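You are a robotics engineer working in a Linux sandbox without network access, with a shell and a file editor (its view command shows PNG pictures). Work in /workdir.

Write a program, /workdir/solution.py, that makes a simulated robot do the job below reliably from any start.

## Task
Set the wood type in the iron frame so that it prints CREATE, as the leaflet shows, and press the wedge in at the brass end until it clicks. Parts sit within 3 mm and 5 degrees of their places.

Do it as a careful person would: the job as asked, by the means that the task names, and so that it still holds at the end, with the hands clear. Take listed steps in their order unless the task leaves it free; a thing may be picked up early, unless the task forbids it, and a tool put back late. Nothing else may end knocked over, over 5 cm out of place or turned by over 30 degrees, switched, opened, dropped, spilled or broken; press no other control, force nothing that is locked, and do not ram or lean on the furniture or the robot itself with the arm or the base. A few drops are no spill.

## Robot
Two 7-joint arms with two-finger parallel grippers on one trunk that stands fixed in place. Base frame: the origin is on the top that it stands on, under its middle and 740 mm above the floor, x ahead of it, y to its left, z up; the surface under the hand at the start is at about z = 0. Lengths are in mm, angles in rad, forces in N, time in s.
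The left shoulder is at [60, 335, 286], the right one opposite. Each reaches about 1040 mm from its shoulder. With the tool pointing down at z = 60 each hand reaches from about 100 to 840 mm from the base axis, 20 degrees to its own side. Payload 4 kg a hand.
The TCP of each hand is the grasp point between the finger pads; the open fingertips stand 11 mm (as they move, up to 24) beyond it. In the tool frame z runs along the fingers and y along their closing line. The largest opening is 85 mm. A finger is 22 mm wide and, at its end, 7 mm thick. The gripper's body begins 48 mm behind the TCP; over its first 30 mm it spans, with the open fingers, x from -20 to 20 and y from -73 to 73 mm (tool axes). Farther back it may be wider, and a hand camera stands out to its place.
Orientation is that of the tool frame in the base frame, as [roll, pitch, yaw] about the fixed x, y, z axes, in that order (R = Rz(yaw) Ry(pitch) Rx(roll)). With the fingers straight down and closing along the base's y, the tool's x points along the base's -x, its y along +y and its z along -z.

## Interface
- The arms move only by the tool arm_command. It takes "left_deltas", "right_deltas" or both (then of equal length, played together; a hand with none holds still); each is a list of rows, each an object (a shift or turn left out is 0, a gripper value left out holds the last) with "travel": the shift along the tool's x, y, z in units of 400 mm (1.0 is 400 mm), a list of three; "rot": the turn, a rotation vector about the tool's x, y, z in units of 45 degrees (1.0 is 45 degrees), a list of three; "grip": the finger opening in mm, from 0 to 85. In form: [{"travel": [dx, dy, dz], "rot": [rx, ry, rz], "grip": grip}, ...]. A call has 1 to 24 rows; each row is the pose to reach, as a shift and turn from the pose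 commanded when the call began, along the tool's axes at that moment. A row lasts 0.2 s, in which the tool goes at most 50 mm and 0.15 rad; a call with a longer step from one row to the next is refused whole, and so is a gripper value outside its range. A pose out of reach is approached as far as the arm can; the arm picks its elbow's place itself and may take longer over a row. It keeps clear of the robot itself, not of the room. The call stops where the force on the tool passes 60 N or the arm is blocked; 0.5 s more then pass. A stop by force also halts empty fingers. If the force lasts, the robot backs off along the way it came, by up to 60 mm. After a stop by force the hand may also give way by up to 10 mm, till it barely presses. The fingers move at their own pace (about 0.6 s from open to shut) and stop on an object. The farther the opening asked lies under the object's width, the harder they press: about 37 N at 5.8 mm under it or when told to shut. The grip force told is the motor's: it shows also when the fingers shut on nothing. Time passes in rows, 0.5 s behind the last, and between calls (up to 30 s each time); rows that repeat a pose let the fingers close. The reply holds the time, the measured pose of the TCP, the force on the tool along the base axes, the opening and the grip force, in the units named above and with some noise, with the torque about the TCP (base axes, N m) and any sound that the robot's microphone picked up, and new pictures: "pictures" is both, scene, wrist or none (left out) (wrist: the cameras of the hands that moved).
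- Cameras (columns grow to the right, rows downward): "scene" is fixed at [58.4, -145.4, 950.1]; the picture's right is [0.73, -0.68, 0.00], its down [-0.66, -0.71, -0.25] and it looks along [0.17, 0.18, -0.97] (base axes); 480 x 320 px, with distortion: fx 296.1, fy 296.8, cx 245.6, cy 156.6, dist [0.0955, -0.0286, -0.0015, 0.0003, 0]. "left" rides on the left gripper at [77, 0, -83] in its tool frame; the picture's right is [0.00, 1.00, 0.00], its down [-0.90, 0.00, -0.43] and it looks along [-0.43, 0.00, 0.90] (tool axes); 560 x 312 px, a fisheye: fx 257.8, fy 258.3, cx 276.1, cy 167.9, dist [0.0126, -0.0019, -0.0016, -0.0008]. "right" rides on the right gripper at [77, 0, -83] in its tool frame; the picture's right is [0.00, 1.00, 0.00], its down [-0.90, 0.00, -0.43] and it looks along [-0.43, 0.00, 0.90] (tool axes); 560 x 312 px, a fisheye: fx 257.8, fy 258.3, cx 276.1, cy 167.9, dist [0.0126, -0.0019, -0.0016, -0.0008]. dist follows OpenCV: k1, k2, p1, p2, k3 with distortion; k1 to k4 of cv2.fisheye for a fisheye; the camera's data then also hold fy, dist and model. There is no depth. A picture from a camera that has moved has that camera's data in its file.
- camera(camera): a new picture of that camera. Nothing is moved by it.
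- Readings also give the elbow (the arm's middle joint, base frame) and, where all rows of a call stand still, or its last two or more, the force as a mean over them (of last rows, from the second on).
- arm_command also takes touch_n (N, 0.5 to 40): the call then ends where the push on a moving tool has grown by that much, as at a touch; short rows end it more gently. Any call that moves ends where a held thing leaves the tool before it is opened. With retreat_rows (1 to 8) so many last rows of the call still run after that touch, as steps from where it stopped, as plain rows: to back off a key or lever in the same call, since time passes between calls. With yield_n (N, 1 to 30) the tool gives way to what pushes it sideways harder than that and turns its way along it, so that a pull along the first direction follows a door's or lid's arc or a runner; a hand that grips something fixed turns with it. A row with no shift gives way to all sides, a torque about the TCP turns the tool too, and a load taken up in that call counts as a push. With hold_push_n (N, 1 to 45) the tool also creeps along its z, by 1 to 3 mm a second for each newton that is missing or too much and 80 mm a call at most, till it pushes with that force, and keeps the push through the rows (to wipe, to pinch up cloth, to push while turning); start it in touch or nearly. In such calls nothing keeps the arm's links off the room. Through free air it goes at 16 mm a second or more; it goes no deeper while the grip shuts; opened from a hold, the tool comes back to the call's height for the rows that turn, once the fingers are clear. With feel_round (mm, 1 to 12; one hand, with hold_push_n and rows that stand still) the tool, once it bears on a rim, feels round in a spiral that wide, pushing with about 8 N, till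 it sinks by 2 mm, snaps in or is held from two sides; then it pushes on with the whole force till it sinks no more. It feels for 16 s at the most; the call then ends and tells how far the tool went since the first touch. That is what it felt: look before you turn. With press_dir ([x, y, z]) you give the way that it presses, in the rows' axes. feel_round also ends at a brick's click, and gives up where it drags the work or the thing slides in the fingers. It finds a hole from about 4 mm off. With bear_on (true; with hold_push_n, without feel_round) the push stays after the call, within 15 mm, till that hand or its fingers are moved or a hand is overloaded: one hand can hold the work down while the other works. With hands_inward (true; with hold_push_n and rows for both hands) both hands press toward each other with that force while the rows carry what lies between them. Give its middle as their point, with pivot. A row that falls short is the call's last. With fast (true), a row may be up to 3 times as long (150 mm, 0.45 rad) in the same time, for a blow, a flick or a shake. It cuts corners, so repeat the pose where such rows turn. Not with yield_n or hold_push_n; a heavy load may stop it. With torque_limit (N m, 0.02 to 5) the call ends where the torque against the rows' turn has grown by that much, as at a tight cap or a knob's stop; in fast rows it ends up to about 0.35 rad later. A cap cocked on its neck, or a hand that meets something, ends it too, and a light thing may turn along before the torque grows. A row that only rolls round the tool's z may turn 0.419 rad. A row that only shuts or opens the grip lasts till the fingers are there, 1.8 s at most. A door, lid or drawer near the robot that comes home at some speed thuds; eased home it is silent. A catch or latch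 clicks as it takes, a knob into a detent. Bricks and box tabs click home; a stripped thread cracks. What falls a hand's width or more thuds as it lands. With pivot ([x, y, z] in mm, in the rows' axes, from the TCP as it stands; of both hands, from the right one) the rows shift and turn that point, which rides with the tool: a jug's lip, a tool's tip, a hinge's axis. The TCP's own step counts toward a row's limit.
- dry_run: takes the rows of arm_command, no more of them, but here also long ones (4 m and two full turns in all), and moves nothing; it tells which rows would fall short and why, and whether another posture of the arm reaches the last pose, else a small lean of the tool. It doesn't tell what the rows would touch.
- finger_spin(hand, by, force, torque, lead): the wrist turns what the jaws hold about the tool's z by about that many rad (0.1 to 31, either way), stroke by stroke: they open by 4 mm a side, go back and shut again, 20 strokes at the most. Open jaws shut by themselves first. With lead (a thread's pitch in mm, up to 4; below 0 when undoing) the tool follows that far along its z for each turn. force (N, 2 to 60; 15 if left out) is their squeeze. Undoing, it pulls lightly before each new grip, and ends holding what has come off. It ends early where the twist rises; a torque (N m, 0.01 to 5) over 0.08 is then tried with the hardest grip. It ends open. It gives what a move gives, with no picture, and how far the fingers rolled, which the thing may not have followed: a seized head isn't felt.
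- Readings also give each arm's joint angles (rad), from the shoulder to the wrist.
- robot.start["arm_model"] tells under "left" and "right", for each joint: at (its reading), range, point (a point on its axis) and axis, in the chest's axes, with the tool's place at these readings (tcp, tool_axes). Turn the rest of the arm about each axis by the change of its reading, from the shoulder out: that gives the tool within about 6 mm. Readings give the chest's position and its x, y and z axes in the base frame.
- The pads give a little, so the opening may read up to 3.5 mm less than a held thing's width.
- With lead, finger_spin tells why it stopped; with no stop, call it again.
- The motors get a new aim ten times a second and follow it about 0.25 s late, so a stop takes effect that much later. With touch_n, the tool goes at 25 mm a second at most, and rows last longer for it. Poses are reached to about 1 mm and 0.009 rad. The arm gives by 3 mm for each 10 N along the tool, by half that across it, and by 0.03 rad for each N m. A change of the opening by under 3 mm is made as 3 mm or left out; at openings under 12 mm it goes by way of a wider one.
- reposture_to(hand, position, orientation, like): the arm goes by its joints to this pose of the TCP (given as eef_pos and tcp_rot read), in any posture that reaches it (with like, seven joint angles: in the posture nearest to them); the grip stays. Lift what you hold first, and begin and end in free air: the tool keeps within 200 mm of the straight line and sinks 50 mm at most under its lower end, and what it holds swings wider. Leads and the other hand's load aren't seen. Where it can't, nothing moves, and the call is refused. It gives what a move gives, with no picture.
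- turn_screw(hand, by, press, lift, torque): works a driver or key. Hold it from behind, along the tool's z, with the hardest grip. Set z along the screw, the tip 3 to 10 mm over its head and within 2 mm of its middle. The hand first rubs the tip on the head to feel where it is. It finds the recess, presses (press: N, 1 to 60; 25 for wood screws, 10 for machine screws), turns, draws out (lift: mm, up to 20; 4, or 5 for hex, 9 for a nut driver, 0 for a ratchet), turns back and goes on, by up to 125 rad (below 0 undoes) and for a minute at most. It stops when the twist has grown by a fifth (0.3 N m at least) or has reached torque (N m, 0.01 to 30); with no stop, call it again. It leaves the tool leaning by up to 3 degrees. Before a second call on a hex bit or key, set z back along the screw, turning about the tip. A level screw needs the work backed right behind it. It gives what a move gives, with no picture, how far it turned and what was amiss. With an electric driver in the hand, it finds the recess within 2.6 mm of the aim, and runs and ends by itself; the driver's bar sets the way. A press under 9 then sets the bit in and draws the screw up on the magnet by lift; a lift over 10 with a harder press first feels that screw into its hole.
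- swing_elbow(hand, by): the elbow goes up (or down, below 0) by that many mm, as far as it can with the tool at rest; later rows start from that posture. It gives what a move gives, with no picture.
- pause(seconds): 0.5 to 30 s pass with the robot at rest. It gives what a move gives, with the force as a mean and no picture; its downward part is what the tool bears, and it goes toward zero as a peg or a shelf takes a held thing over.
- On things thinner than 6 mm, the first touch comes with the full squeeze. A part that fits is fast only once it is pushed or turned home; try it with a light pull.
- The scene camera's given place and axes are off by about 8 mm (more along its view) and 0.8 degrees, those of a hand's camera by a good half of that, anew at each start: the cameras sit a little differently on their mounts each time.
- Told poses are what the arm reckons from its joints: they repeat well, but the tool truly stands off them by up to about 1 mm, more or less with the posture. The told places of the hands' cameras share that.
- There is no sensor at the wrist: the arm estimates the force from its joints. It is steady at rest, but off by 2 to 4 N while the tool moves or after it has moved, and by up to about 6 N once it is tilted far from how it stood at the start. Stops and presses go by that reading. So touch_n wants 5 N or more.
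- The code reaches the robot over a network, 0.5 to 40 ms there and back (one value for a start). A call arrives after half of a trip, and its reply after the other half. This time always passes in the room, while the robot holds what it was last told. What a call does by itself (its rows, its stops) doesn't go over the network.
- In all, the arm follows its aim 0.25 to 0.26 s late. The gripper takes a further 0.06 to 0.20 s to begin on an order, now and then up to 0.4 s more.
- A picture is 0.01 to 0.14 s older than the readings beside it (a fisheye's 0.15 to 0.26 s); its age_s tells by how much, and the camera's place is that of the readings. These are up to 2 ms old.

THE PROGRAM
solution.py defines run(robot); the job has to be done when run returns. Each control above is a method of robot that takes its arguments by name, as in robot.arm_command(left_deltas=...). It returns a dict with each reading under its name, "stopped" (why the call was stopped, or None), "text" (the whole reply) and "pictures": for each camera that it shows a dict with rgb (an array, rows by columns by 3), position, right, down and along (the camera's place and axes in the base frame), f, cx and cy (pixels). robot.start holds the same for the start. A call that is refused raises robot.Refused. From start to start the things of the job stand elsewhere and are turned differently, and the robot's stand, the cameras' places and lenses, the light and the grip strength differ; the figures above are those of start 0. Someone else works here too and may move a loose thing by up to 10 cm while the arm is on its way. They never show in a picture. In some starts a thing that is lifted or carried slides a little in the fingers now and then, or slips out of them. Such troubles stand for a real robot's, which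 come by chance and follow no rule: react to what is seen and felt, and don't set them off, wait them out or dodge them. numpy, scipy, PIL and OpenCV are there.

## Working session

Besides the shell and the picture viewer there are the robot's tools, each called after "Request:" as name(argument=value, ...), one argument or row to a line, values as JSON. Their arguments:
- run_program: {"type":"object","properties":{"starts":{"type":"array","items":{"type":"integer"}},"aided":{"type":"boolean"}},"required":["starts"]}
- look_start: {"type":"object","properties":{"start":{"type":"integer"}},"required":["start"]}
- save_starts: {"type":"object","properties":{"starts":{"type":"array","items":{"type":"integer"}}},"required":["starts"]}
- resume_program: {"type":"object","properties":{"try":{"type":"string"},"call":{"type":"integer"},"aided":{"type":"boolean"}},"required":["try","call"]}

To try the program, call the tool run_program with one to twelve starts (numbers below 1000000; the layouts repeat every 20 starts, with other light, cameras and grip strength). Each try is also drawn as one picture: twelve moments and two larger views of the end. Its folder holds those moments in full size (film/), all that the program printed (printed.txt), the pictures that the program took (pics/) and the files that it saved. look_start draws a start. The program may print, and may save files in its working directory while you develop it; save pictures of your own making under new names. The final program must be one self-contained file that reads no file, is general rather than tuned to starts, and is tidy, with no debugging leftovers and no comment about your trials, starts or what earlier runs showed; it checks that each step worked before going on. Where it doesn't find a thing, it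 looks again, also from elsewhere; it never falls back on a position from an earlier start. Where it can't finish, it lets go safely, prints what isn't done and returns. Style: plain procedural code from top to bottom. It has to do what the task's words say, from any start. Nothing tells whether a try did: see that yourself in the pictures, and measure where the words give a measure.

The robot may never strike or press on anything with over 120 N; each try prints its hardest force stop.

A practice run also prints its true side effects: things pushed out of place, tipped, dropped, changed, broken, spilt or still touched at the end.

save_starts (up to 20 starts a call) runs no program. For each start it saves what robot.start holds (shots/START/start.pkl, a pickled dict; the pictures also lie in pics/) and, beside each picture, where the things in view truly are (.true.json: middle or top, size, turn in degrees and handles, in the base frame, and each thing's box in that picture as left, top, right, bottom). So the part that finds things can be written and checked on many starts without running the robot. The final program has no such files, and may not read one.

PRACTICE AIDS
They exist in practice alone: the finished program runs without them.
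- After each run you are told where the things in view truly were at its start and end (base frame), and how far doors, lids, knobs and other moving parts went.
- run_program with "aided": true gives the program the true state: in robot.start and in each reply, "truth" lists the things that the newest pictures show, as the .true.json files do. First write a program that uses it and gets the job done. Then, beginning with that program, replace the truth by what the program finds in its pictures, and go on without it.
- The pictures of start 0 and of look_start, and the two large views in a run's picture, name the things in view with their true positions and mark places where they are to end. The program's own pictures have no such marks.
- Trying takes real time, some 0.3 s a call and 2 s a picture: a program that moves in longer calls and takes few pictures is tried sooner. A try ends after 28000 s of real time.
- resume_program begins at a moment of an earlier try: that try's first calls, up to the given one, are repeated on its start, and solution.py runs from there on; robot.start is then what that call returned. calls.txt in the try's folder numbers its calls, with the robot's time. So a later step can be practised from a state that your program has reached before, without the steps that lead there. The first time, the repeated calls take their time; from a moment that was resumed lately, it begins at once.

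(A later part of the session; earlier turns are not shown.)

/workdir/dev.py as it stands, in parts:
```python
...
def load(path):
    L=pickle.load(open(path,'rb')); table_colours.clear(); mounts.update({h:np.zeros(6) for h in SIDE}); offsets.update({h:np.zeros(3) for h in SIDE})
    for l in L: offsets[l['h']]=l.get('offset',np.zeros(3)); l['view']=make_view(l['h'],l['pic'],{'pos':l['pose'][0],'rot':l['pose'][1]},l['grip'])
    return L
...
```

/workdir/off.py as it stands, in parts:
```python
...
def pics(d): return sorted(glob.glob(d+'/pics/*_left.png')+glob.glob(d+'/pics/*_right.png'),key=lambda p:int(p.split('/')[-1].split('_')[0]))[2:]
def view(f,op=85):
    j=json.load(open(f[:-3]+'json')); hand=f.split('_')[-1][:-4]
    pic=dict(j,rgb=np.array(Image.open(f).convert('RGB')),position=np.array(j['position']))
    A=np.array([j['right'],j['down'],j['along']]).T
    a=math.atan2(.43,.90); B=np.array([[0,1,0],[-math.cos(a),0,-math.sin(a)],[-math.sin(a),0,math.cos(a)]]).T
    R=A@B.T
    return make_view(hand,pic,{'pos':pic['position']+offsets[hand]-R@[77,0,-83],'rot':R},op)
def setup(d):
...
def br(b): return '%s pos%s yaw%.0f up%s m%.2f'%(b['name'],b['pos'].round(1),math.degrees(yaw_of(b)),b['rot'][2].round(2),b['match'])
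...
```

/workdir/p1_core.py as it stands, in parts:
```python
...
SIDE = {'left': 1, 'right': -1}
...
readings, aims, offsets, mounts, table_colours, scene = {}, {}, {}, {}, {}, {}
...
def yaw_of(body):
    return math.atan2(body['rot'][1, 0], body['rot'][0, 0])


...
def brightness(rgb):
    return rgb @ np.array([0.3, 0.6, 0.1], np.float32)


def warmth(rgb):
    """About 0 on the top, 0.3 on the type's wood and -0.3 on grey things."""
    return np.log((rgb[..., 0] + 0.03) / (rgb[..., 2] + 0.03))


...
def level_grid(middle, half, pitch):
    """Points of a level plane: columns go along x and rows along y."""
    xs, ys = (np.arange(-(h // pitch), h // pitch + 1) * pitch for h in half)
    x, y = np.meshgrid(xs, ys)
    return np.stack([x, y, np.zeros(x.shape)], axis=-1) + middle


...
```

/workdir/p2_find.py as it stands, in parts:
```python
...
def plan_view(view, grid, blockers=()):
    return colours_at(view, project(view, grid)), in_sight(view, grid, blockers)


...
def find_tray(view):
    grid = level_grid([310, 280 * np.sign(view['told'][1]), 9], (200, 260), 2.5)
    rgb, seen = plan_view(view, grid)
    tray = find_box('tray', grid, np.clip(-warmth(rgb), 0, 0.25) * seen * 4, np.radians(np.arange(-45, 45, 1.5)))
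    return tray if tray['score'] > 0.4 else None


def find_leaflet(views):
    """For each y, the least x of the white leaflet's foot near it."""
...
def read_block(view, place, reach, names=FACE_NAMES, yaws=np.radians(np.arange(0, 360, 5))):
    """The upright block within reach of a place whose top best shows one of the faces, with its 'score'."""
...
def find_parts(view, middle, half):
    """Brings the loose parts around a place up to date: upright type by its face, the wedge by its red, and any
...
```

View /workdir/tmp/a.png

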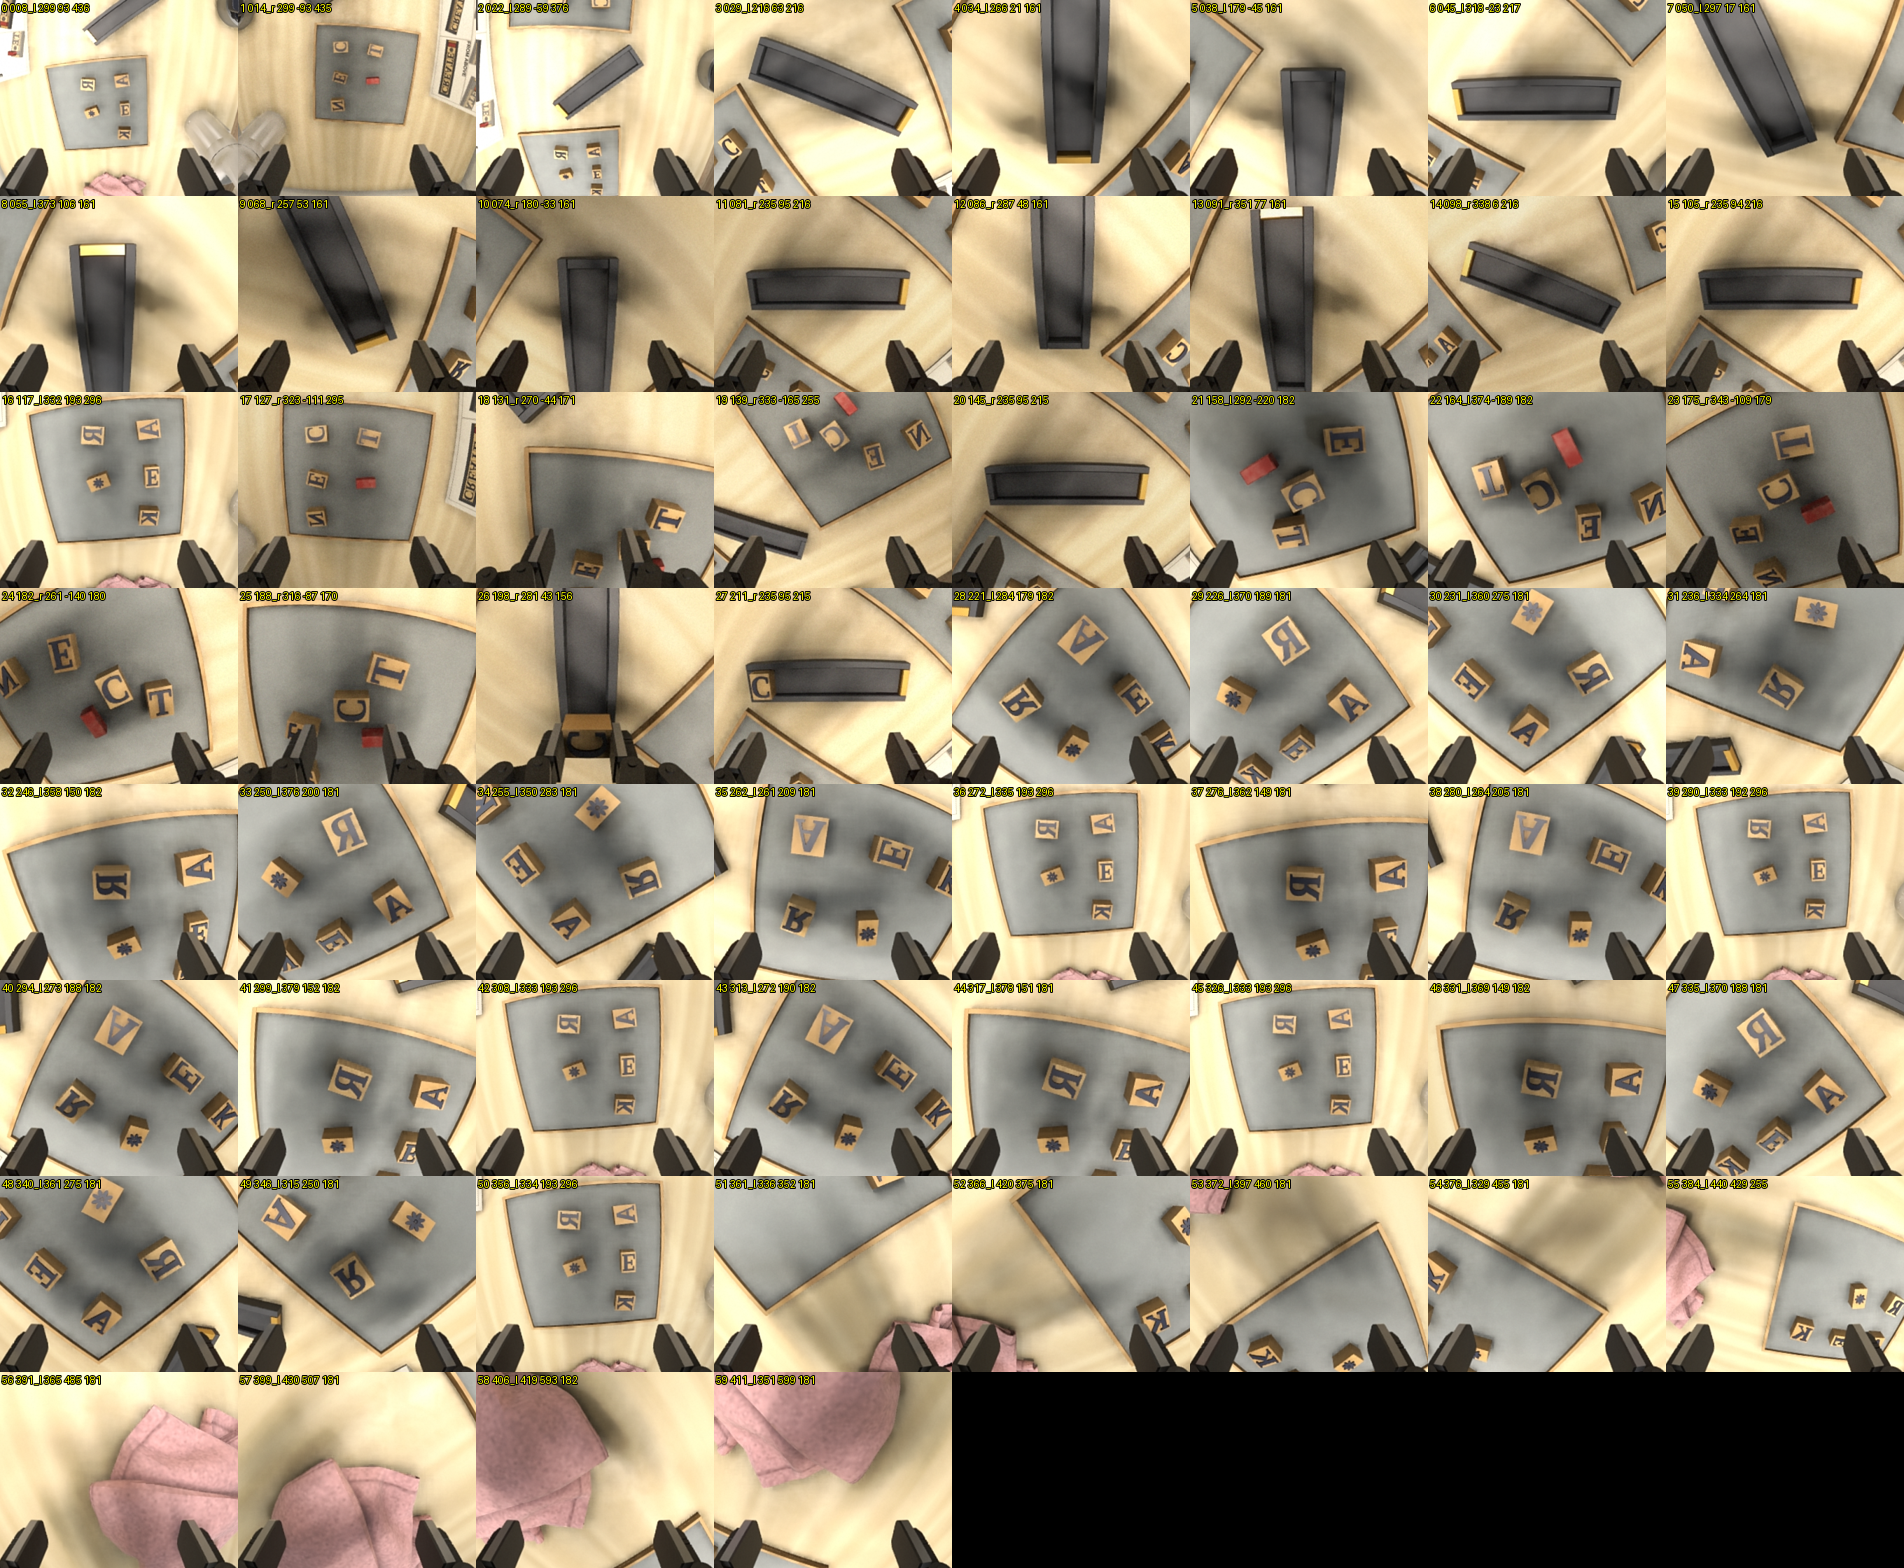

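View /workdir/runs/037_start52304/film.png

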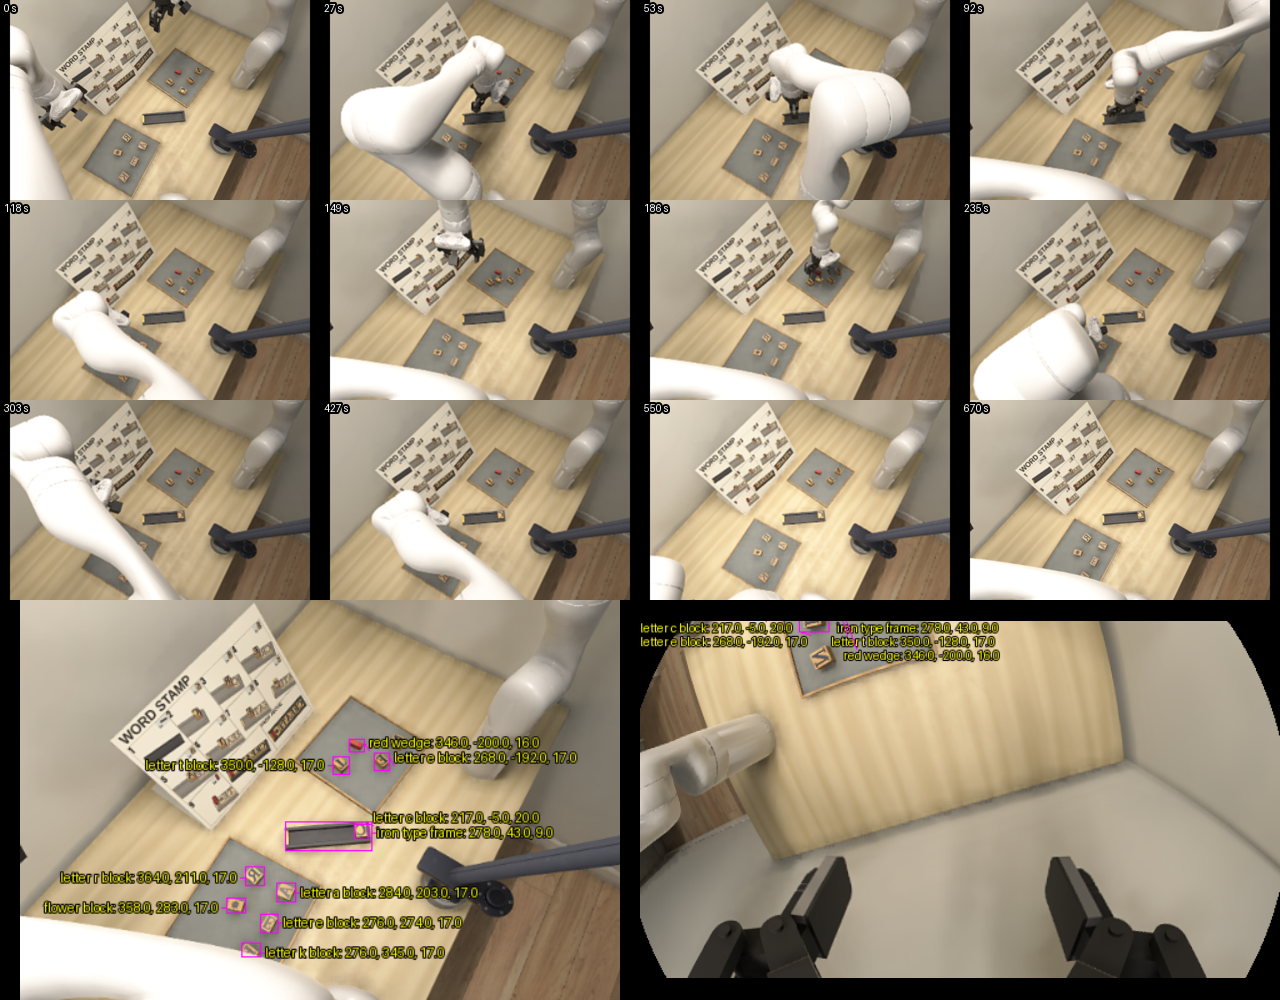

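```bash
cd /workdir && cat off.py && cat mk.sh && cat > t60.py <<'EOF'
from off import *
F=setup('runs/037_start52304')
print(table_colours, mounts, offsets)
print(scene['trays'][0]['pos'], br(scene['frame']))
for i in (16,36,39,42,45,50):
    v=view(F[i],85)
    scene['parts']=[]
    for p in find_parts(v, scene['trays'][0]['pos'],190): print(i, br(p))
    for pl in ([364,211,16.5],[284,203,16.5],[358,283,16.5]):
        print('   read', br(read_block(v,np.array(pl,float),12)))
EOF
python t60.py
```

```text
import glob,json,time,sys,numpy as np
from PIL import Image
import solution as S
from solution import *
np.set_printoptions(precision=2,suppress=True,linewidth=170)
def pics(d): return sorted(glob.glob(d+'/pics/*_left.png')+glob.glob(d+'/pics/*_right.png'),key=lambda p:int(p.split('/')[-1].split('_')[0]))[2:]
def view(f,op=85):
    j=json.load(open(f[:-3]+'json')); hand=f.split('_')[-1][:-4]
    pic=dict(j,rgb=np.array(Image.open(f).convert('RGB')),position=np.array(j['position']))
    A=np.array([j['right'],j['down'],j['along']]).T
    a=math.atan2(.43,.90); B=np.array([[0,1,0],[-math.cos(a),0,-math.sin(a)],[-math.sin(a),0,math.cos(a)]]).T
    R=A@B.T
    return make_view(hand,pic,{'pos':pic['position']+offsets[hand]-R@[77,0,-83],'rot':R},op)
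def setup(d):
    F=pics(d); table_colours.clear(); scene.update(line=[],parts=[],trays=[])
    for h in SIDE: offsets[h]=np.zeros(3); mounts[h]=np.zeros(6)
    V=[view(f) for f in F[:3]]
    scene['trays']=[find_tray(v) for v in V[:2]]; scene['leaflet']=find_leaflet(V[:2])
    fr=find_frame(V[2]); first=None
    for h,idx in (('left',range(3,9)),('right',range(9,15))):
        vs=[view(F[i]) for i in idx]; assert all(v['hand']==h for v in vs)
        fits=[]
        for shift in itertools.product((0,-6,6),(0,-6,6),(0,)):
            mounts[h]=np.zeros(6)
            fit=fit_body(dict(fr,pos=fr['pos']+shift),vs,[10,10,0,0,0,.1],[24,16,10,6,4,3,3],calibrate=True); fits.append(dict(fit,mount=mounts[h]))
            if fit['match']>.9: break
        b=max(fits,key=lambda f:f['match']); mounts[h]=b['mount']
        if first: offsets[h]=first['pos']-b['pos']
        else: first=fr=scene['frame']=b
    return F
def br(b): return '%s pos%s yaw%.0f up%s m%.2f'%(b['name'],b['pos'].round(1),math.degrees(yaw_of(b)),b['rot'][2].round(2),b['match'])
if __name__=='__main__':
    F=setup('runs/036_start9150'); print(mounts,offsets,br(scene['frame']))
    vs=[view(F[i]) for i in range(46,50)]
    place=np.array([353,-191,16.5])
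    up=make_body('wedge',place,turn(UP*math.radians(-80)))
    print('upright',br(fit_body(up,vs,[6,6,0,0,0,.3],[12,7,4,3,2,2])))
    print('upright free',br(fit_body(up,vs,[3,3,3,.1,.1,.3],[12,7,4,3,2,2])))
    for v in vs: print('  one',v['hand'],br(fit_body(up,[v],[6,6,0,0,0,.3],[12,7,4,3,2,2])))
    t=time.time(); print(br(fit_lying('wedge',place,vs)),time.time()-t)
cat p1_core.py p2_find.py p3_motion.py p4_job.py $@ > solution.py && python -m pyflakes solution.py 2>/dev/null | head; python -c "import solution"; wc -l solution.py
{'left': array([255.67, 249.25, 198.21], dtype=float32), 'right': array([224.88, 197.33, 150.77], dtype=float32)} {'left': array([ 2.95,  2.21, 10.09, -0.  , -0.  ,  0.01]), 'right': array([ 3.96,  3.28, -1.46, -0.  , -0.  ,  0.  ])} {'left': array([0., 0., 0.]), 'right': array([0.64, 0.26, 0.  ])}
[340.  270.    5.5] frame pos[278.7  41.9   9. ] yaw-142 up[0. 0. 1.] m0.94Traceback (most recent call last):
  File "/workdir/t60.py", line 8, in <module>
    for p in find_parts(v, scene['trays'][0]['pos'],190): print(i, br(p))
                                                                   ~~^^^
  File "/workdir/off.py", line 31, in br
    def br(b): return '%s pos%s yaw%.0f up%s m%.2f'%(b['name'],b['pos'].round(1),math.degrees(yaw_of(b)),b['rot'][2].round(2),b['match'])
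                                                                                                                              ~^^^^^^^^^
KeyError: 'match'
```

```bash
cd /workdir && sed -i "s/b\['match'\])$/b.get('match',b.get('score',0)))/" off.py && python t60.py && python - <<'EOF'
from PIL import Image
import numpy as np
d='/workdir/runs/037_start52304/pics/'
ims=[np.array(Image.open(d+f).convert('RGB')) for f in ('008_left.png','117_left.png','221_left.png','246_left.png')]
Image.fromarray(np.vstack([np.hstack(ims[:2]),np.hstack(ims[2:])])).resize((1680,936)).save('/workdir/tmp/a.png')
EOF
```

```text
{'left': array([255.67, 249.25, 198.21], dtype=float32), 'right': array([224.88, 197.33, 150.77], dtype=float32)} {'left': array([ 2.95,  2.21, 10.09, -0.  , -0.  ,  0.01]), 'right': array([ 3.96,  3.28, -1.46, -0.  , -0.  ,  0.  ])} {'left': array([0., 0., 0.]), 'right': array([0.64, 0.26, 0.  ])}
[340.  270.    5.5] frame pos[278.7  41.9   9. ] yaw-142 up[0. 0. 1.] m0.94
16 K pos[277.2 344.   16.5] yaw-95 up[0. 0. 1.] m0.91
16 A pos[284.6 201.8  16.5] yaw-80 up[0. 0. 1.] m0.93
16 R pos[364.5 210.7  16.5] yaw-95 up[0. 0. 1.] m0.92
16 flower pos[358.6 281.9  16.5] yaw110 up[0. 0. 1.] m0.94
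16 E pos[276.3 273.9  16.5] yaw5 up[0. 0. 1.] m0.91
   read R pos[363.9 210.   16.5] yaw-95 up[0. 0. 1.] m0.91
   read A pos[284.3 201.5  16.5] yaw-80 up[0. 0. 1.] m0.91
   read flower pos[358.3 282.1  16.5] yaw110 up[0. 0. 1.] m0.94
36 K pos[277.2 344.3  16.5] yaw-95 up[0. 0. 1.] m0.92
36 A pos[284.3 202.1  16.5] yaw-80 up[0. 0. 1.] m0.94
36 R pos[364.3 211.1  16.5] yaw-95 up[0. 0. 1.] m0.92
36 E pos[276.9 273.7  16.5] yaw5 up[0. 0. 1.] m0.89
36 flower pos[358.4 282.4  16.5] yaw110 up[0. 0. 1.] m0.93
   read R pos[364.  211.   16.5] yaw-95 up[0. 0. 1.] m0.93
   read A pos[284.1 202.5  16.5] yaw-80 up[0. 0. 1.] m0.93
   read flower pos[358.3 282.1  16.5] yaw110 up[0. 0. 1.] m0.93
39 K pos[276.8 343.1  16.5] yaw-95 up[0. 0. 1.] m0.90
39 A pos[284.3 201.6  16.5] yaw-80 up[0. 0. 1.] m0.93
39 R pos[364.2 209.7  16.5] yaw-95 up[0. 0. 1.] m0.90
39 flower pos[358.4 281.9  16.5] yaw110 up[0. 0. 1.] m0.92
39 E pos[276.7 273.9  16.5] yaw5 up[0. 0. 1.] m0.91
   read R pos[363.9 210.   16.5] yaw-95 up[0. 0. 1.] m0.93
   read A pos[284.3 201.5  16.5] yaw-80 up[0. 0. 1.] m0.93
   read flower pos[358.3 282.1  16.5] yaw110 up[0. 0. 1.] m0.91
42 K pos[277.  344.2  16.5] yaw-95 up[0. 0. 1.] m0.92
42 A pos[284.4 201.8  16.5] yaw-80 up[0. 0. 1.] m0.93
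42 R pos[364.1 210.   16.5] yaw-95 up[0. 0. 1.] m0.91
42 flower pos[358.3 282.1  16.5] yaw110 up[0. 0. 1.] m0.93
42 E pos[275.8 273.9  16.5] yaw5 up[0. 0. 1.] m0.91
   read R pos[363.9 210.   16.5] yaw-95 up[0. 0. 1.] m0.91
   read A pos[284.1 202.5  16.5] yaw-80 up[0. 0. 1.] m0.92
   read flower pos[358.3 282.1  16.5] yaw110 up[0. 0. 1.] m0.93
45 K pos[277.  344.3  16.5] yaw-95 up[0. 0. 1.] m0.91
45 A pos[284.4 201.7  16.5] yaw-80 up[0. 0. 1.] m0.92
45 R pos[364.3 210.8  16.5] yaw-95 up[0. 0. 1.] m0.92
45 flower pos[358.5 282.   16.5] yaw110 up[0. 0. 1.] m0.93
45 E pos[276.9 273.9  16.5] yaw5 up[0. 0. 1.] m0.92
   read R pos[363.9 210.   16.5] yaw-95 up[0. 0. 1.] m0.92
   read A pos[284.3 201.5  16.5] yaw-80 up[0. 0. 1.] m0.91
   read flower pos[358.3 282.1  16.5] yaw110 up[0. 0. 1.] m0.93
50 K pos[277.1 343.3  16.5] yaw-95 up[0. 0. 1.] m0.91
50 A pos[284.4 201.7  16.5] yaw-80 up[0. 0. 1.] m0.93
50 R pos[364.6 210.6  16.5] yaw-95 up[0. 0. 1.] m0.93
50 flower pos[358.7 281.9  16.5] yaw110 up[0. 0. 1.] m0.92
50 E pos[277.1 273.8  16.5] yaw5 up[0. 0. 1.] m0.91
50 stray pos[368.5 409.6  10.5] yaw0 up[0. 0. 1.] m0.00
   read R pos[363.9 210.   16.5] yaw-95 up[0. 0. 1.] m0.92
   read A pos[284.3 201.5  16.5] yaw-80 up[0. 0. 1.] m0.92
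   read flower pos[358.3 282.1  16.5] yaw110 up[0. 0. 1.] m0.92
```

View /workdir/tmp/a.png

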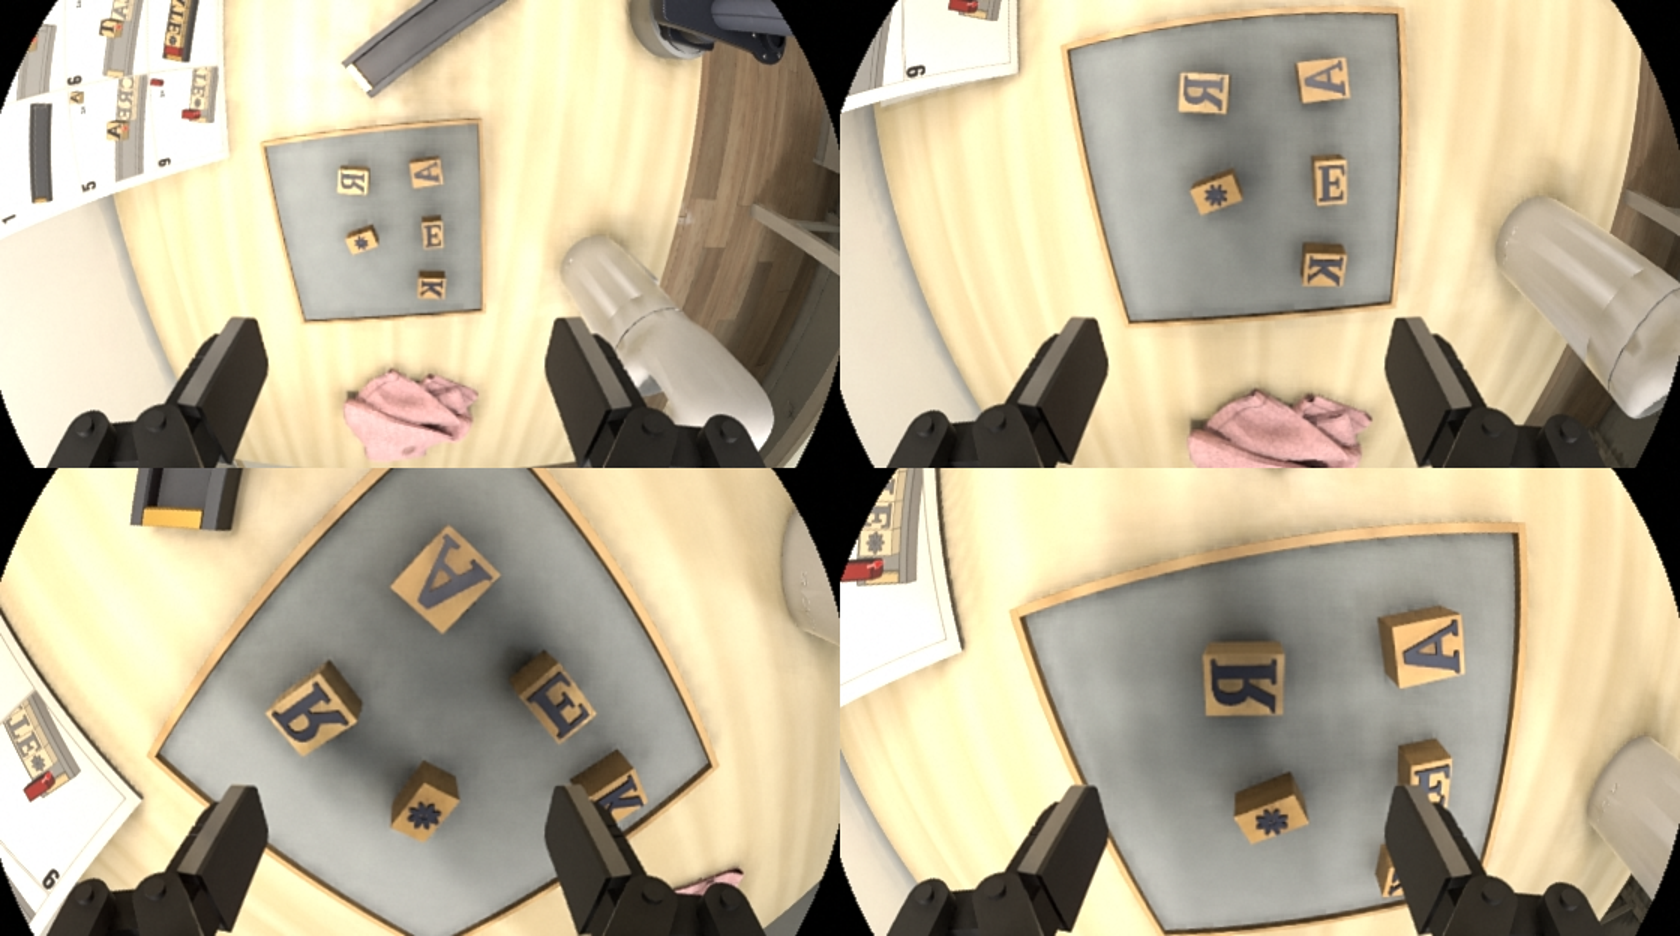

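```bash
cd /workdir && cat > t61.py <<'EOF'
from off import *
F=setup('runs/037_start52304')
V=[view(f) for f in F[:2]]
scene['trays']=[find_tray(v) for v in V]
ys,xs=find_leaflet(V)
print([(int(y),int(x)) for y,x in zip(ys[::8],xs[::8])])
grid = level_grid([550, 0, 0], (200, 600), 4)
ims=[]
for v in V:
    rgb,seen=plan_view(v,grid)
    pale = seen & (warmth(rgb) < -0.15) & (brightness(rgb) > 0.75)
    im=np.clip(rgb*table_colours[v['hand']],0,255).astype(np.uint8)*seen[...,None]
    im2=im.copy(); im2[pale]=[255,0,0]
    w=np.clip((warmth(rgb)+.4)*400,0,255).astype(np.uint8)
    ims+=[im,im2,np.dstack([w]*3)]
Image.fromarray(np.hstack(ims)).resize((1818,903),0).save('tmp/a.png')
EOF
python t61.py
```

```text
[(-600, 750), (-568, 750), (-536, 750), (-504, 750), (-472, 750), (-440, 750), (-408, 750), (-376, 726), (-344, 634), (-312, 542), (-280, 510), (-248, 510), (-216, 510), (-184, 510), (-152, 510), (-120, 510), (-88, 398), (-56, 398), (-24, 350), (8, 350), (40, 350), (72, 350), (104, 350), (136, 350), (168, 350), (200, 382), (232, 522), (264, 694), (296, 750), (328, 750), (360, 750), (392, 750), (424, 750), (456, 750), (488, 750), (520, 750), (552, 750), (584, 750)]
```

View /workdir/tmp/a.png

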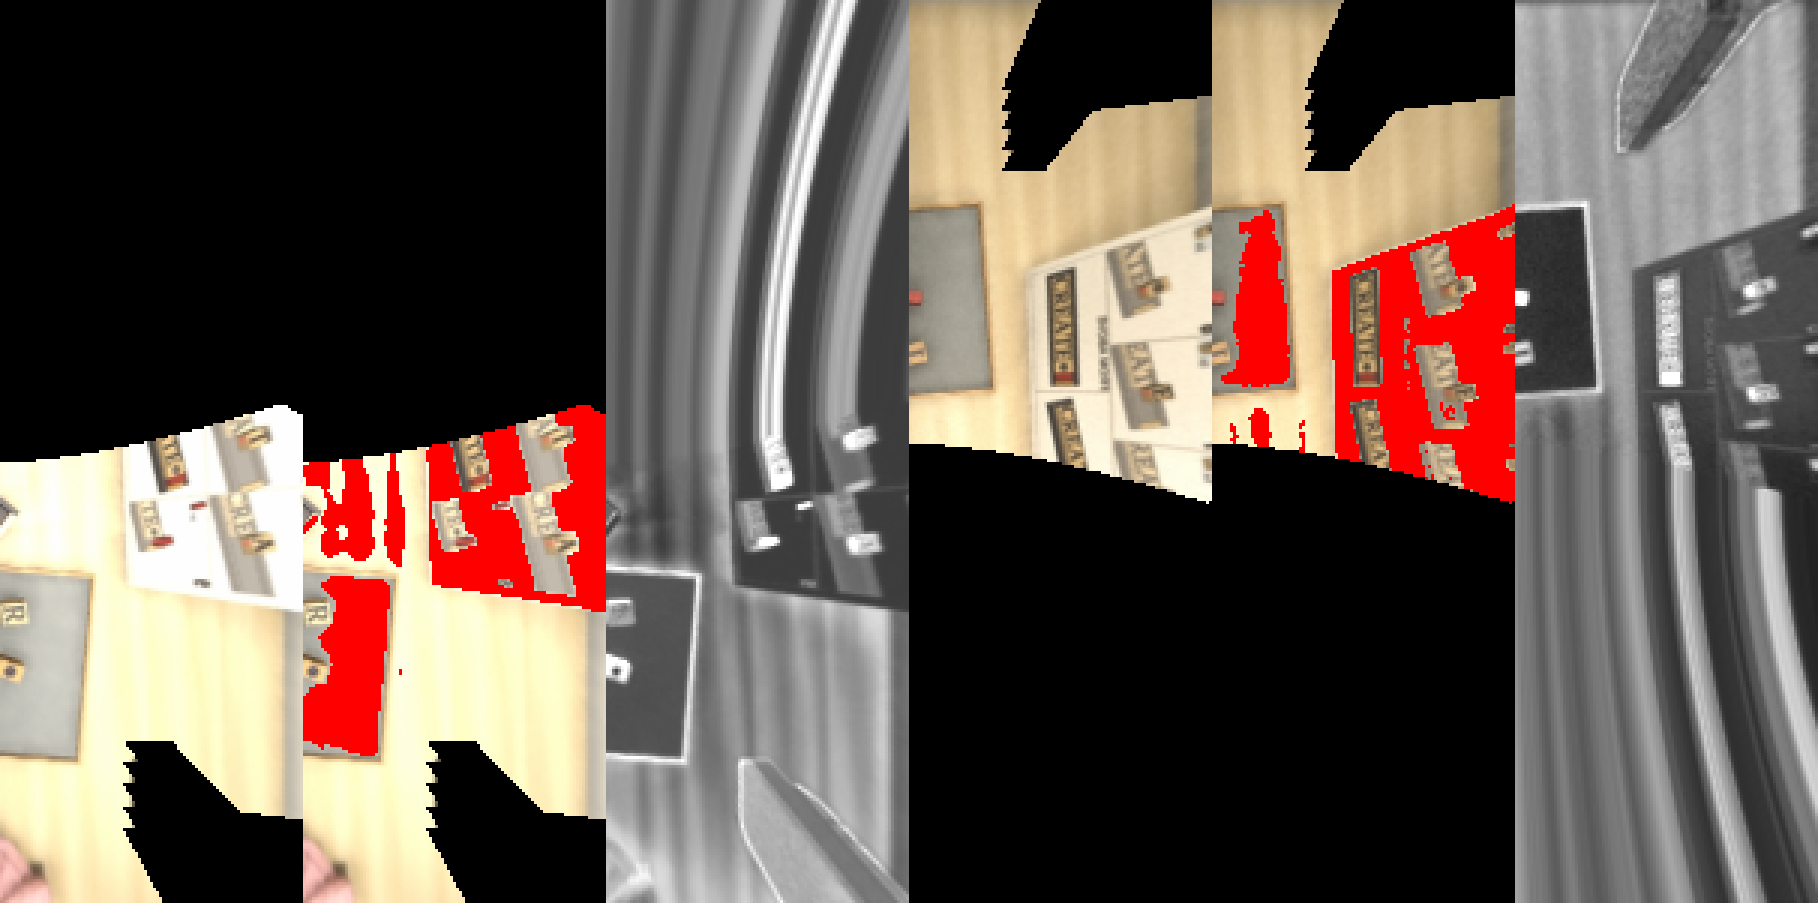

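```bash
cd /workdir && ls -d runs/* | wc -l && ls -d runs/* | sed 's/_start.*//' | uniq -c | tr '\n' ' ' && python - <<'EOF'
import json,glob
j=json.load(open(sorted(glob.glob('/workdir/shots/0/pics/*scene*.true.json'))[0]))
print(json.dumps(j)[:1500])
EOF
cat > t62.py <<'EOF'
from off import *
import pickle,os
out={}
for d in sorted(glob.glob('runs/*')):
    F=pics(d)
    if len(F)<3: continue
    j=[json.load(open(f[:-3]+'json')) for f in F[:2]]
    if not (F[0].endswith('left.png') and F[1].endswith('right.png') and all(420<k['position'][2]<450 and abs(k['position'][0]-300)<10 for k in j)): continue
    s=int(d.split('start')[1]); out[s]=(d,F[:3])
print(len(out))
pickle.dump(out,open('tmp/surveys.pkl','wb'))
for s,(d,F) in sorted(out.items(),key=lambda e:(e[0]%20,e[0])):
    table_colours.clear()
    for h in SIDE: offsets[h]=np.zeros(3); mounts[h]=np.zeros(6)
    V=[view(f) for f in F[:2]]
    scene['trays']=[t for t in (find_tray(v) for v in V) if t]
    ys,xs=find_leaflet(V)
    print(s%20,s,len(scene['trays']),table_colours['left'].round().astype(int),table_colours['right'].round().astype(int),np.interp(np.arange(-400,401,80),ys,xs).astype(int))
EOF
python t62.py
```

```text
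126
      1 runs/002       1 runs/003       1 runs/004       1 runs/005       6 runs/006       2 runs/007       8 runs/008       2 runs/009       1 runs/010       2 runs/011       1 runs/012       1 runs/013       6 runs/014       8 runs/015       4 runs/016       4 runs/017       1 runs/018       1 runs/019       6 runs/020       1 runs/021       1 runs/022       8 runs/023      10 runs/024      10 runs/025       1 runs/026       1 runs/027       1 runs/028       1 runs/029       1 runs/030      10 runs/031       1 runs/032       1 runs/033       1 runs/034       1 runs/035      10 runs/036      10 runs/037 {"time_s": 0.0, "things": [{"name": "iron type frame", "centre": [239.0, -23.0, 9.0], "size": [198.0, 50.0, 18.0], "yaw": -20.0, "tilt": 0, "foot_top_z": [0.0, 18.0], "box": [230, 146, 293, 184]}, {"name": "letter c block", "centre": [223.0, -156.0, 17.0], "size": [24.0, 32.0, 23.0], "yaw": -87.0, "tilt": 0, "foot_top_z": [6.0, 29.0], "box": [281, 191, 294, 205]}, {"name": "letter r block", "centre": [320.0, 230.0, 17.0], "size": [26.0, 32.0, 23.0], "yaw": -96.0, "tilt": 0, "foot_top_z": [6.0, 29.0], "box": [221, 90, 234, 103]}, {"name": "letter e block", "centre": [233.0, 295.0, 17.0], "size": [22.0, 32.0, 23.0], "yaw": 4.0, "tilt": 0, "foot_top_z": [6.0, 29.0], "box": [190, 93, 202, 105]}, {"name": "letter a block", "centre": [240.0, 223.0, 17.0], "size": [27.0, 32.0, 23.0], "yaw": -82.0, "tilt": 0, "foot_top_z": [6.0, 29.0], "box": [205, 106, 217, 120]}, {"name": "letter t block", "centre": [301.0, -163.0, 17.0], "size": [24.0, 32.0, 23.0], "yaw": 79.0, "tilt": 0, "foot_top_z": [6.0, 29.0], "box": [299, 177, 313, 189]}, {"name": "letter e block", "centre": [221.0, -228.0, 17.0], "size": [22.0, 32.0, 23.0], "yaw": -105.0, "tilt": 0, "foot_top_z": [6.0, 29.0], "box":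 [296, 210, 310, 221]}, {"name": "flower block", "centre": [315.0, 302.0, 17.0], "size": [20.0, 32.0, 23.0], "yaw": -71.0, "tilt": 0, "foot_top_z": [6.0, 29.0], "box": [207, 76, 217, 89]}, {"name": "red wedge", "centre": [299.0, -235.0, 16.0], "size": [14.0, 31.0, 21.0], "yaw": -85.0, "tilt": 0, "foot_top_z": [6.
70
0 0 2 [201 188 156] [193 173 139] [570 450 450 454 458 466 466 474 686 686 686]
0 120 2 [231 222 185] [210 190 151] [566 438 438 438 446 454 470 478 690 690 690]
0 7700 2 [206 184 152] [183 167 141] [574 446 446 450 454 458 462 470 678 678 682]
0 52300 2 [220 201 162] [209 193 159] [570 438 438 442 450 458 462 470 686 682 682]
1 1 2 [218 190 151] [175 154 123] [750 746 750 514 506 498 494 494 486 486 538]
1 121 2 [169 156 126] [189 171 137] [750 750 750 510 506 502 502 502 494 494 542]
1 7701 2 [225 213 178] [179 169 133] [750 746 746 514 510 510 506 502 494 494 566]
1 52301 2 [202 186 152] [176 158 124] [750 750 750 518 514 498 494 494 486 486 546]
2 2 2 [202 191 160] [172 164 136] [706 590 458 454 454 450 446 446 446 678 678]
2 122 2 [222 195 155] [214 181 136] [702 570 454 450 450 446 450 450 450 678 678]
2 7702 2 [214 192 157] [192 173 138] [698 586 454 454 454 454 454 454 454 686 690]
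2 52302 2 [218 199 161] [174 156 125] [714 586 462 462 458 446 446 442 442 666 674]
3 3 2 [206 188 149] [205 187 151] [702 566 466 466 466 466 478 482 510 690 690]
3 123 2 [214 194 168] [197 180 155] [706 538 466 466 466 466 474 474 474 686 686]
3 7703 2 [208 185 150] [206 182 148] [702 542 470 470 470 466 466 466 498 666 666]
3 52303 2 [223 202 160] [238 220 176] [706 538 470 470 474 474 478 482 482 698 694]
4 4 2 [180 170 145] [205 185 157] [750 558 502 502 502 506 526 530 538 750 750]
4 124 2 [230 206 162] [184 168 136] [750 550 502 502 506 506 518 522 526 734 734]
4 7704 2 [174 161 127] [147 132 104] [750 570 502 502 506 506 522 526 530 746 746]
4 52304 2 [256 249 198] [225 197 151] [750 574 506 506 394 354 354 378 574 750 750]
5 5 2 [223 203 168] [189 171 137] [750 742 742 518 514 514 518 522 522 522 578]
5 125 2 [203 180 141] [179 157 122] [750 746 746 518 514 514 522 522 522 522 566]
5 7705 2 [149 131  99] [175 157 119] [750 746 746 522 518 518 522 522 522 522 578]
5 52305 2 [250 221 172] [204 180 145] [750 750 750 526 522 522 530 530 530 530 570]
6 6 2 [225 204 169] [162 155 128] [750 750 542 494 494 494 494 494 494 518 734]
6 126 2 [195 174 143] [208 186 151] [750 750 554 486 486 486 486 486 486 514 722]
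6 7706 2 [189 178 145] [188 176 143] [750 746 530 490 490 490 494 494 494 514 734]
6 52306 2 [221 201 164] [160 141 111] [746 746 534 490 490 490 490 490 490 510 726]
7 7 2 [201 179 141] [197 176 137] [750 750 526 522 522 518 518 518 518 650 734]
7 127 2 [223 202 155] [186 173 135] [750 750 522 522 518 518 522 522 522 658 734]
7 7707 2 [182 163 126] [163 146 113] [750 750 518 514 514 514 518 518 518 646 734]
7 52307 2 [191 167 129] [154 135 102] [750 750 522 518 518 518 518 518 518 634 730]
8 8 2 [196 169 132] [182 145 108] [750 750 538 510 510 506 506 510 510 614 722]
8 128 2 [189 168 135] [167 143 112] [746 746 506 502 502 506 510 514 518 602 734]
8 7708 2 [179 171 146] [208 182 145] [750 750 526 510 510 514 518 522 522 578 742]
8 52308 2 [153 141 121] [177 161 131] [750 750 506 502 502 502 514 518 518 582 734]
9 9 2 [223 191 147] [180 160 123] [626 458 458 458 458 454 454 458 598 682 682]
9 129 2 [196 178 140] [153 141 113] [622 446 446 446 446 446 462 466 630 698 698]
9 7709 2 [143 138 119] [156 145 121] [638 454 450 450 450 450 454 454 642 682 682]
9 52309 2 [201 177 141] [201 180 141] [642 454 450 450 450 450 458 458 610 686 690]
10 10 2 [213 201 165] [196 175 143] [750 750 526 518 518 510 510 510 510 570 722]
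10 4310 2 [218 203 160] [206 185 146] [750 750 526 518 518 518 518 518 518 550 730]
10 9150 2 [198 171 131] [171 150 113] [742 742 518 510 510 506 514 514 514 578 726]
11 11 2 [214 184 142] [218 183 141] [718 674 482 482 482 474 474 474 474 614 682]
11 4311 2 [187 177 152] [167 155 128] [718 702 478 478 478 474 474 474 474 626 690]
11 9151 2 [207 189 157] [194 183 157] [706 686 478 474 474 470 466 466 466 626 674]
12 12 2 [196 179 141] [223 194 149] [714 602 470 470 470 470 478 478 478 690 690]
12 4312 2 [171 151 123] [190 164 129] [714 566 466 466 470 466 466 466 466 682 682]
12 9152 2 [221 198 157] [180 163 129] [718 602 474 474 474 470 470 470 470 678 678]
13 13 2 [198 176 133] [168 145 104] [706 706 558 458 454 454 450 450 446 458 646]
13 4313 2 [237 213 169] [185 166 130] [710 710 594 458 454 446 442 438 438 478 666]
13 9153 2 [210 179 139] [206 171 131] [698 698 514 450 446 446 446 446 446 458 642]
14 14 2 [198 182 144] [178 163 129] [702 702 538 466 462 458 470 466 466 490 682]
14 4314 2 [221 201 167] [186 176 148] [702 714 526 466 462 458 454 450 450 498 674]
14 9154 2 [218 195 153] [212 187 137] [710 710 538 474 470 462 458 454 454 486 678]
15 15 2 [217 188 145] [222 194 149] [710 750 474 474 470 470 478 478 478 546 686]
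15 4315 2 [188 170 144] [163 147 120] [706 706 474 474 470 470 470 470 470 542 678]
15 9155 2 [233 207 162] [211 193 150] [710 742 478 478 474 466 466 466 466 550 670]
16 16 2 [156 139 109] [197 178 136] [750 750 750 526 526 526 526 526 526 530 654]
16 4316 2 [138 132 111] [169 158 130] [750 750 750 526 526 526 526 526 526 526 634]
16 9156 2 [204 181 142] [175 149 115] [746 742 746 514 514 514 530 530 534 534 666]
17 17 2 [183 165 132] [181 165 130] [702 630 454 454 454 450 450 450 450 626 662]
17 4317 2 [238 216 179] [198 179 145] [698 622 450 450 450 454 466 470 470 622 686]
17 9157 2 [190 175 139] [178 162 132] [718 666 466 466 466 462 462 466 466 630 678]
18 18 2 [213 192 151] [186 162 124] [750 750 534 530 526 526 530 530 530 694 750]
18 4318 2 [198 179 143] [179 158 123] [750 750 518 518 514 514 518 518 518 654 730]
18 9158 2 [200 174 136] [174 156 123] [750 750 530 526 526 522 522 522 522 678 738]
19 19 2 [169 156 131] [187 165 135] [726 666 470 470 466 466 474 474 474 638 706]
19 4319 2 [187 160 125] [180 162 127] [702 678 462 458 458 454 458 458 458 622 678]
19 9159 2 [196 177 138] [203 174 129] [702 650 462 458 458 458 466 462 462 610 686]
```

Request:
save_starts(
  starts=[61000,61001,61002,61003,61004,61005,61006,61007,61008,61009,61010,61011,61012,61013,61014,61015,61016,61017,61018,61019],
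)

```text
shots/61000: start.pkl, pics/000_scene.true.json, pics/000_right.true.json, pics/000_left.true.json
shots/61001: start.pkl, pics/000_scene.true.json, pics/000_right.true.json, pics/000_left.true.json
shots/61002: start.pkl, pics/000_scene.true.json, pics/000_right.true.json, pics/000_left.true.json
shots/61003: start.pkl, pics/000_scene.true.json, pics/000_right.true.json, pics/000_left.true.json
shots/61004: start.pkl, pics/000_scene.true.json, pics/000_right.true.json, pics/000_left.true.json
shots/61005: start.pkl, pics/000_scene.true.json, pics/000_right.true.json, pics/000_left.true.json
shots/61006: start.pkl, pics/000_scene.true.json, pics/000_right.true.json, pics/000_left.true.json
shots/61007: start.pkl, pics/000_scene.true.json, pics/000_right.true.json, pics/000_left.true.json
shots/61008: start.pkl, pics/000_scene.true.json, pics/000_right.true.json, pics/000_left.true.json
shots/61009: start.pkl, pics/000_scene.true.json, pics/000_right.true.json, pics/000_left.true.json
shots/61010: start.pkl, pics/000_scene.true.json, pics/000_right.true.json, pics/000_left.true.json
shots/61011: start.pkl, pics/000_scene.true.json, pics/000_right.true.json, pics/000_left.true.json
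shots/61012: start.pkl, pics/000_scene.true.json, pics/000_right.true.json, pics/000_left.true.json
shots/61013: start.pkl, pics/000_scene.true.json, pics/000_right.true.json, pics/000_left.true.json
shots/61014: start.pkl, pics/000_scene.true.json, pics/000_right.true.json, pics/000_left.true.json
shots/61015: start.pkl, pics/000_scene.true.json, pics/000_right.true.json, pics/000_left.true.json
shots/61016: start.pkl, pics/000_scene.true.json, pics/000_right.true.json, pics/000_left.true.json
shots/61017: start.pkl, pics/000_scene.true.json, pics/000_right.true.json, pics/000_left.true.json
shots/61018: start.pkl, pics/000_scene.true.json, pics/000_right.true.json, pics/000_left.true.json
shots/61019: start.pkl, pics/000_scene.true.json, pics/000_right.true.json, pics/000_left.true.json
```

```bash
cd /workdir && cat > t63.py <<'EOF'
from off import *
import pickle
out=pickle.load(open('tmp/surveys.pkl','rb'))
for s,(d,F) in sorted(out.items(),key=lambda e:(e[0]%20,e[0])):
    if s>=20: continue
    table_colours.clear()
    for h in SIDE: offsets[h]=np.zeros(3); mounts[h]=np.zeros(6)
    V=[view(f) for f in F[:2]]
    scene['trays']=[t for t in (find_tray(v) for v in V) if t]
    ys,xs=find_leaflet(V)
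    near=ys[xs<xs.min()+30]
    print(s,[(t['pos'][:2].round().tolist(),round(math.degrees(yaw_of(t)))) for t in scene['trays']],xs.min(),near.min()+60,near.max()-60,[round(xs.min()-t['pos'][0]-120) for t in scene['trays']])
EOF
python t63.py
```

```text
0 [([300.0, 295.0], 3), ([290.0, -232.0], -3)] 450.0 -292.0 132.0 [30, 40]
1 [([335.0, 340.0], -2), ([320.0, -235.0], -2)] 486.0 -100.0 324.0 [31, 46]
2 [([275.0, 245.0], -3), ([285.0, -295.0], 6)] 446.0 -232.0 200.0 [51, 41]
3 [([292.0, 268.0], -3), ([300.0, -238.0], -3)] 466.0 -236.0 176.0 [54, 46]
4 [([345.0, 282.0], 4), ([318.0, -190.0], -4)] 502.0 -248.0 172.0 [37, 64]
5 [([342.0, 348.0], -6), ([330.0, -228.0], -9)] 362.0 -540.0 -596.0 [-100, -88]
6 [([335.0, 345.0], 4), ([332.0, -245.0], 3)] 350.0 -540.0 -592.0 [-105, -102]
7 [([335.0, 320.0], 7), ([352.0, -212.0], -3)] 518.0 -192.0 228.0 [63, 46]
8 [([338.0, 328.0], -3), ([345.0, -238.0], 9)] 506.0 -176.0 236.0 [48, 41]
9 [([292.0, 295.0], 3), ([300.0, -255.0], -2)] 454.0 -276.0 160.0 [42, 34]
10 [([332.0, 308.0], -3), ([330.0, -192.0], 3)] 510.0 -180.0 248.0 [58, 60]
11 [([298.0, 285.0], -7), ([308.0, -235.0], -2)] 474.0 -212.0 224.0 [56, 46]
12 [([300.0, 250.0], -4), ([298.0, -212.0], 4)] 470.0 -228.0 196.0 [50, 52]
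13 [([290.0, 288.0], 4), ([290.0, -225.0], 2)] 446.0 -164.0 264.0 [36, 36]
14 [([288.0, 295.0], -4), ([300.0, -230.0], 3)] 458.0 -172.0 256.0 [50, 38]
15 [([292.0, 260.0], -9), ([272.0, -225.0], 2)] 470.0 -192.0 244.0 [58, 78]
16 [([338.0, 302.0], 2), ([338.0, -235.0], -10)] 526.0 -136.0 300.0 [68, 68]
17 [([290.0, 212.0], 3), ([305.0, -255.0], 3)] 450.0 -212.0 216.0 [40, 25]
18 [([330.0, 298.0], -2), ([358.0, -210.0], -2)] 526.0 -200.0 220.0 [76, 48]
19 [([292.0, 302.0], -4), ([295.0, -252.0], -9)] 466.0 -212.0 216.0 [54, 51]
```

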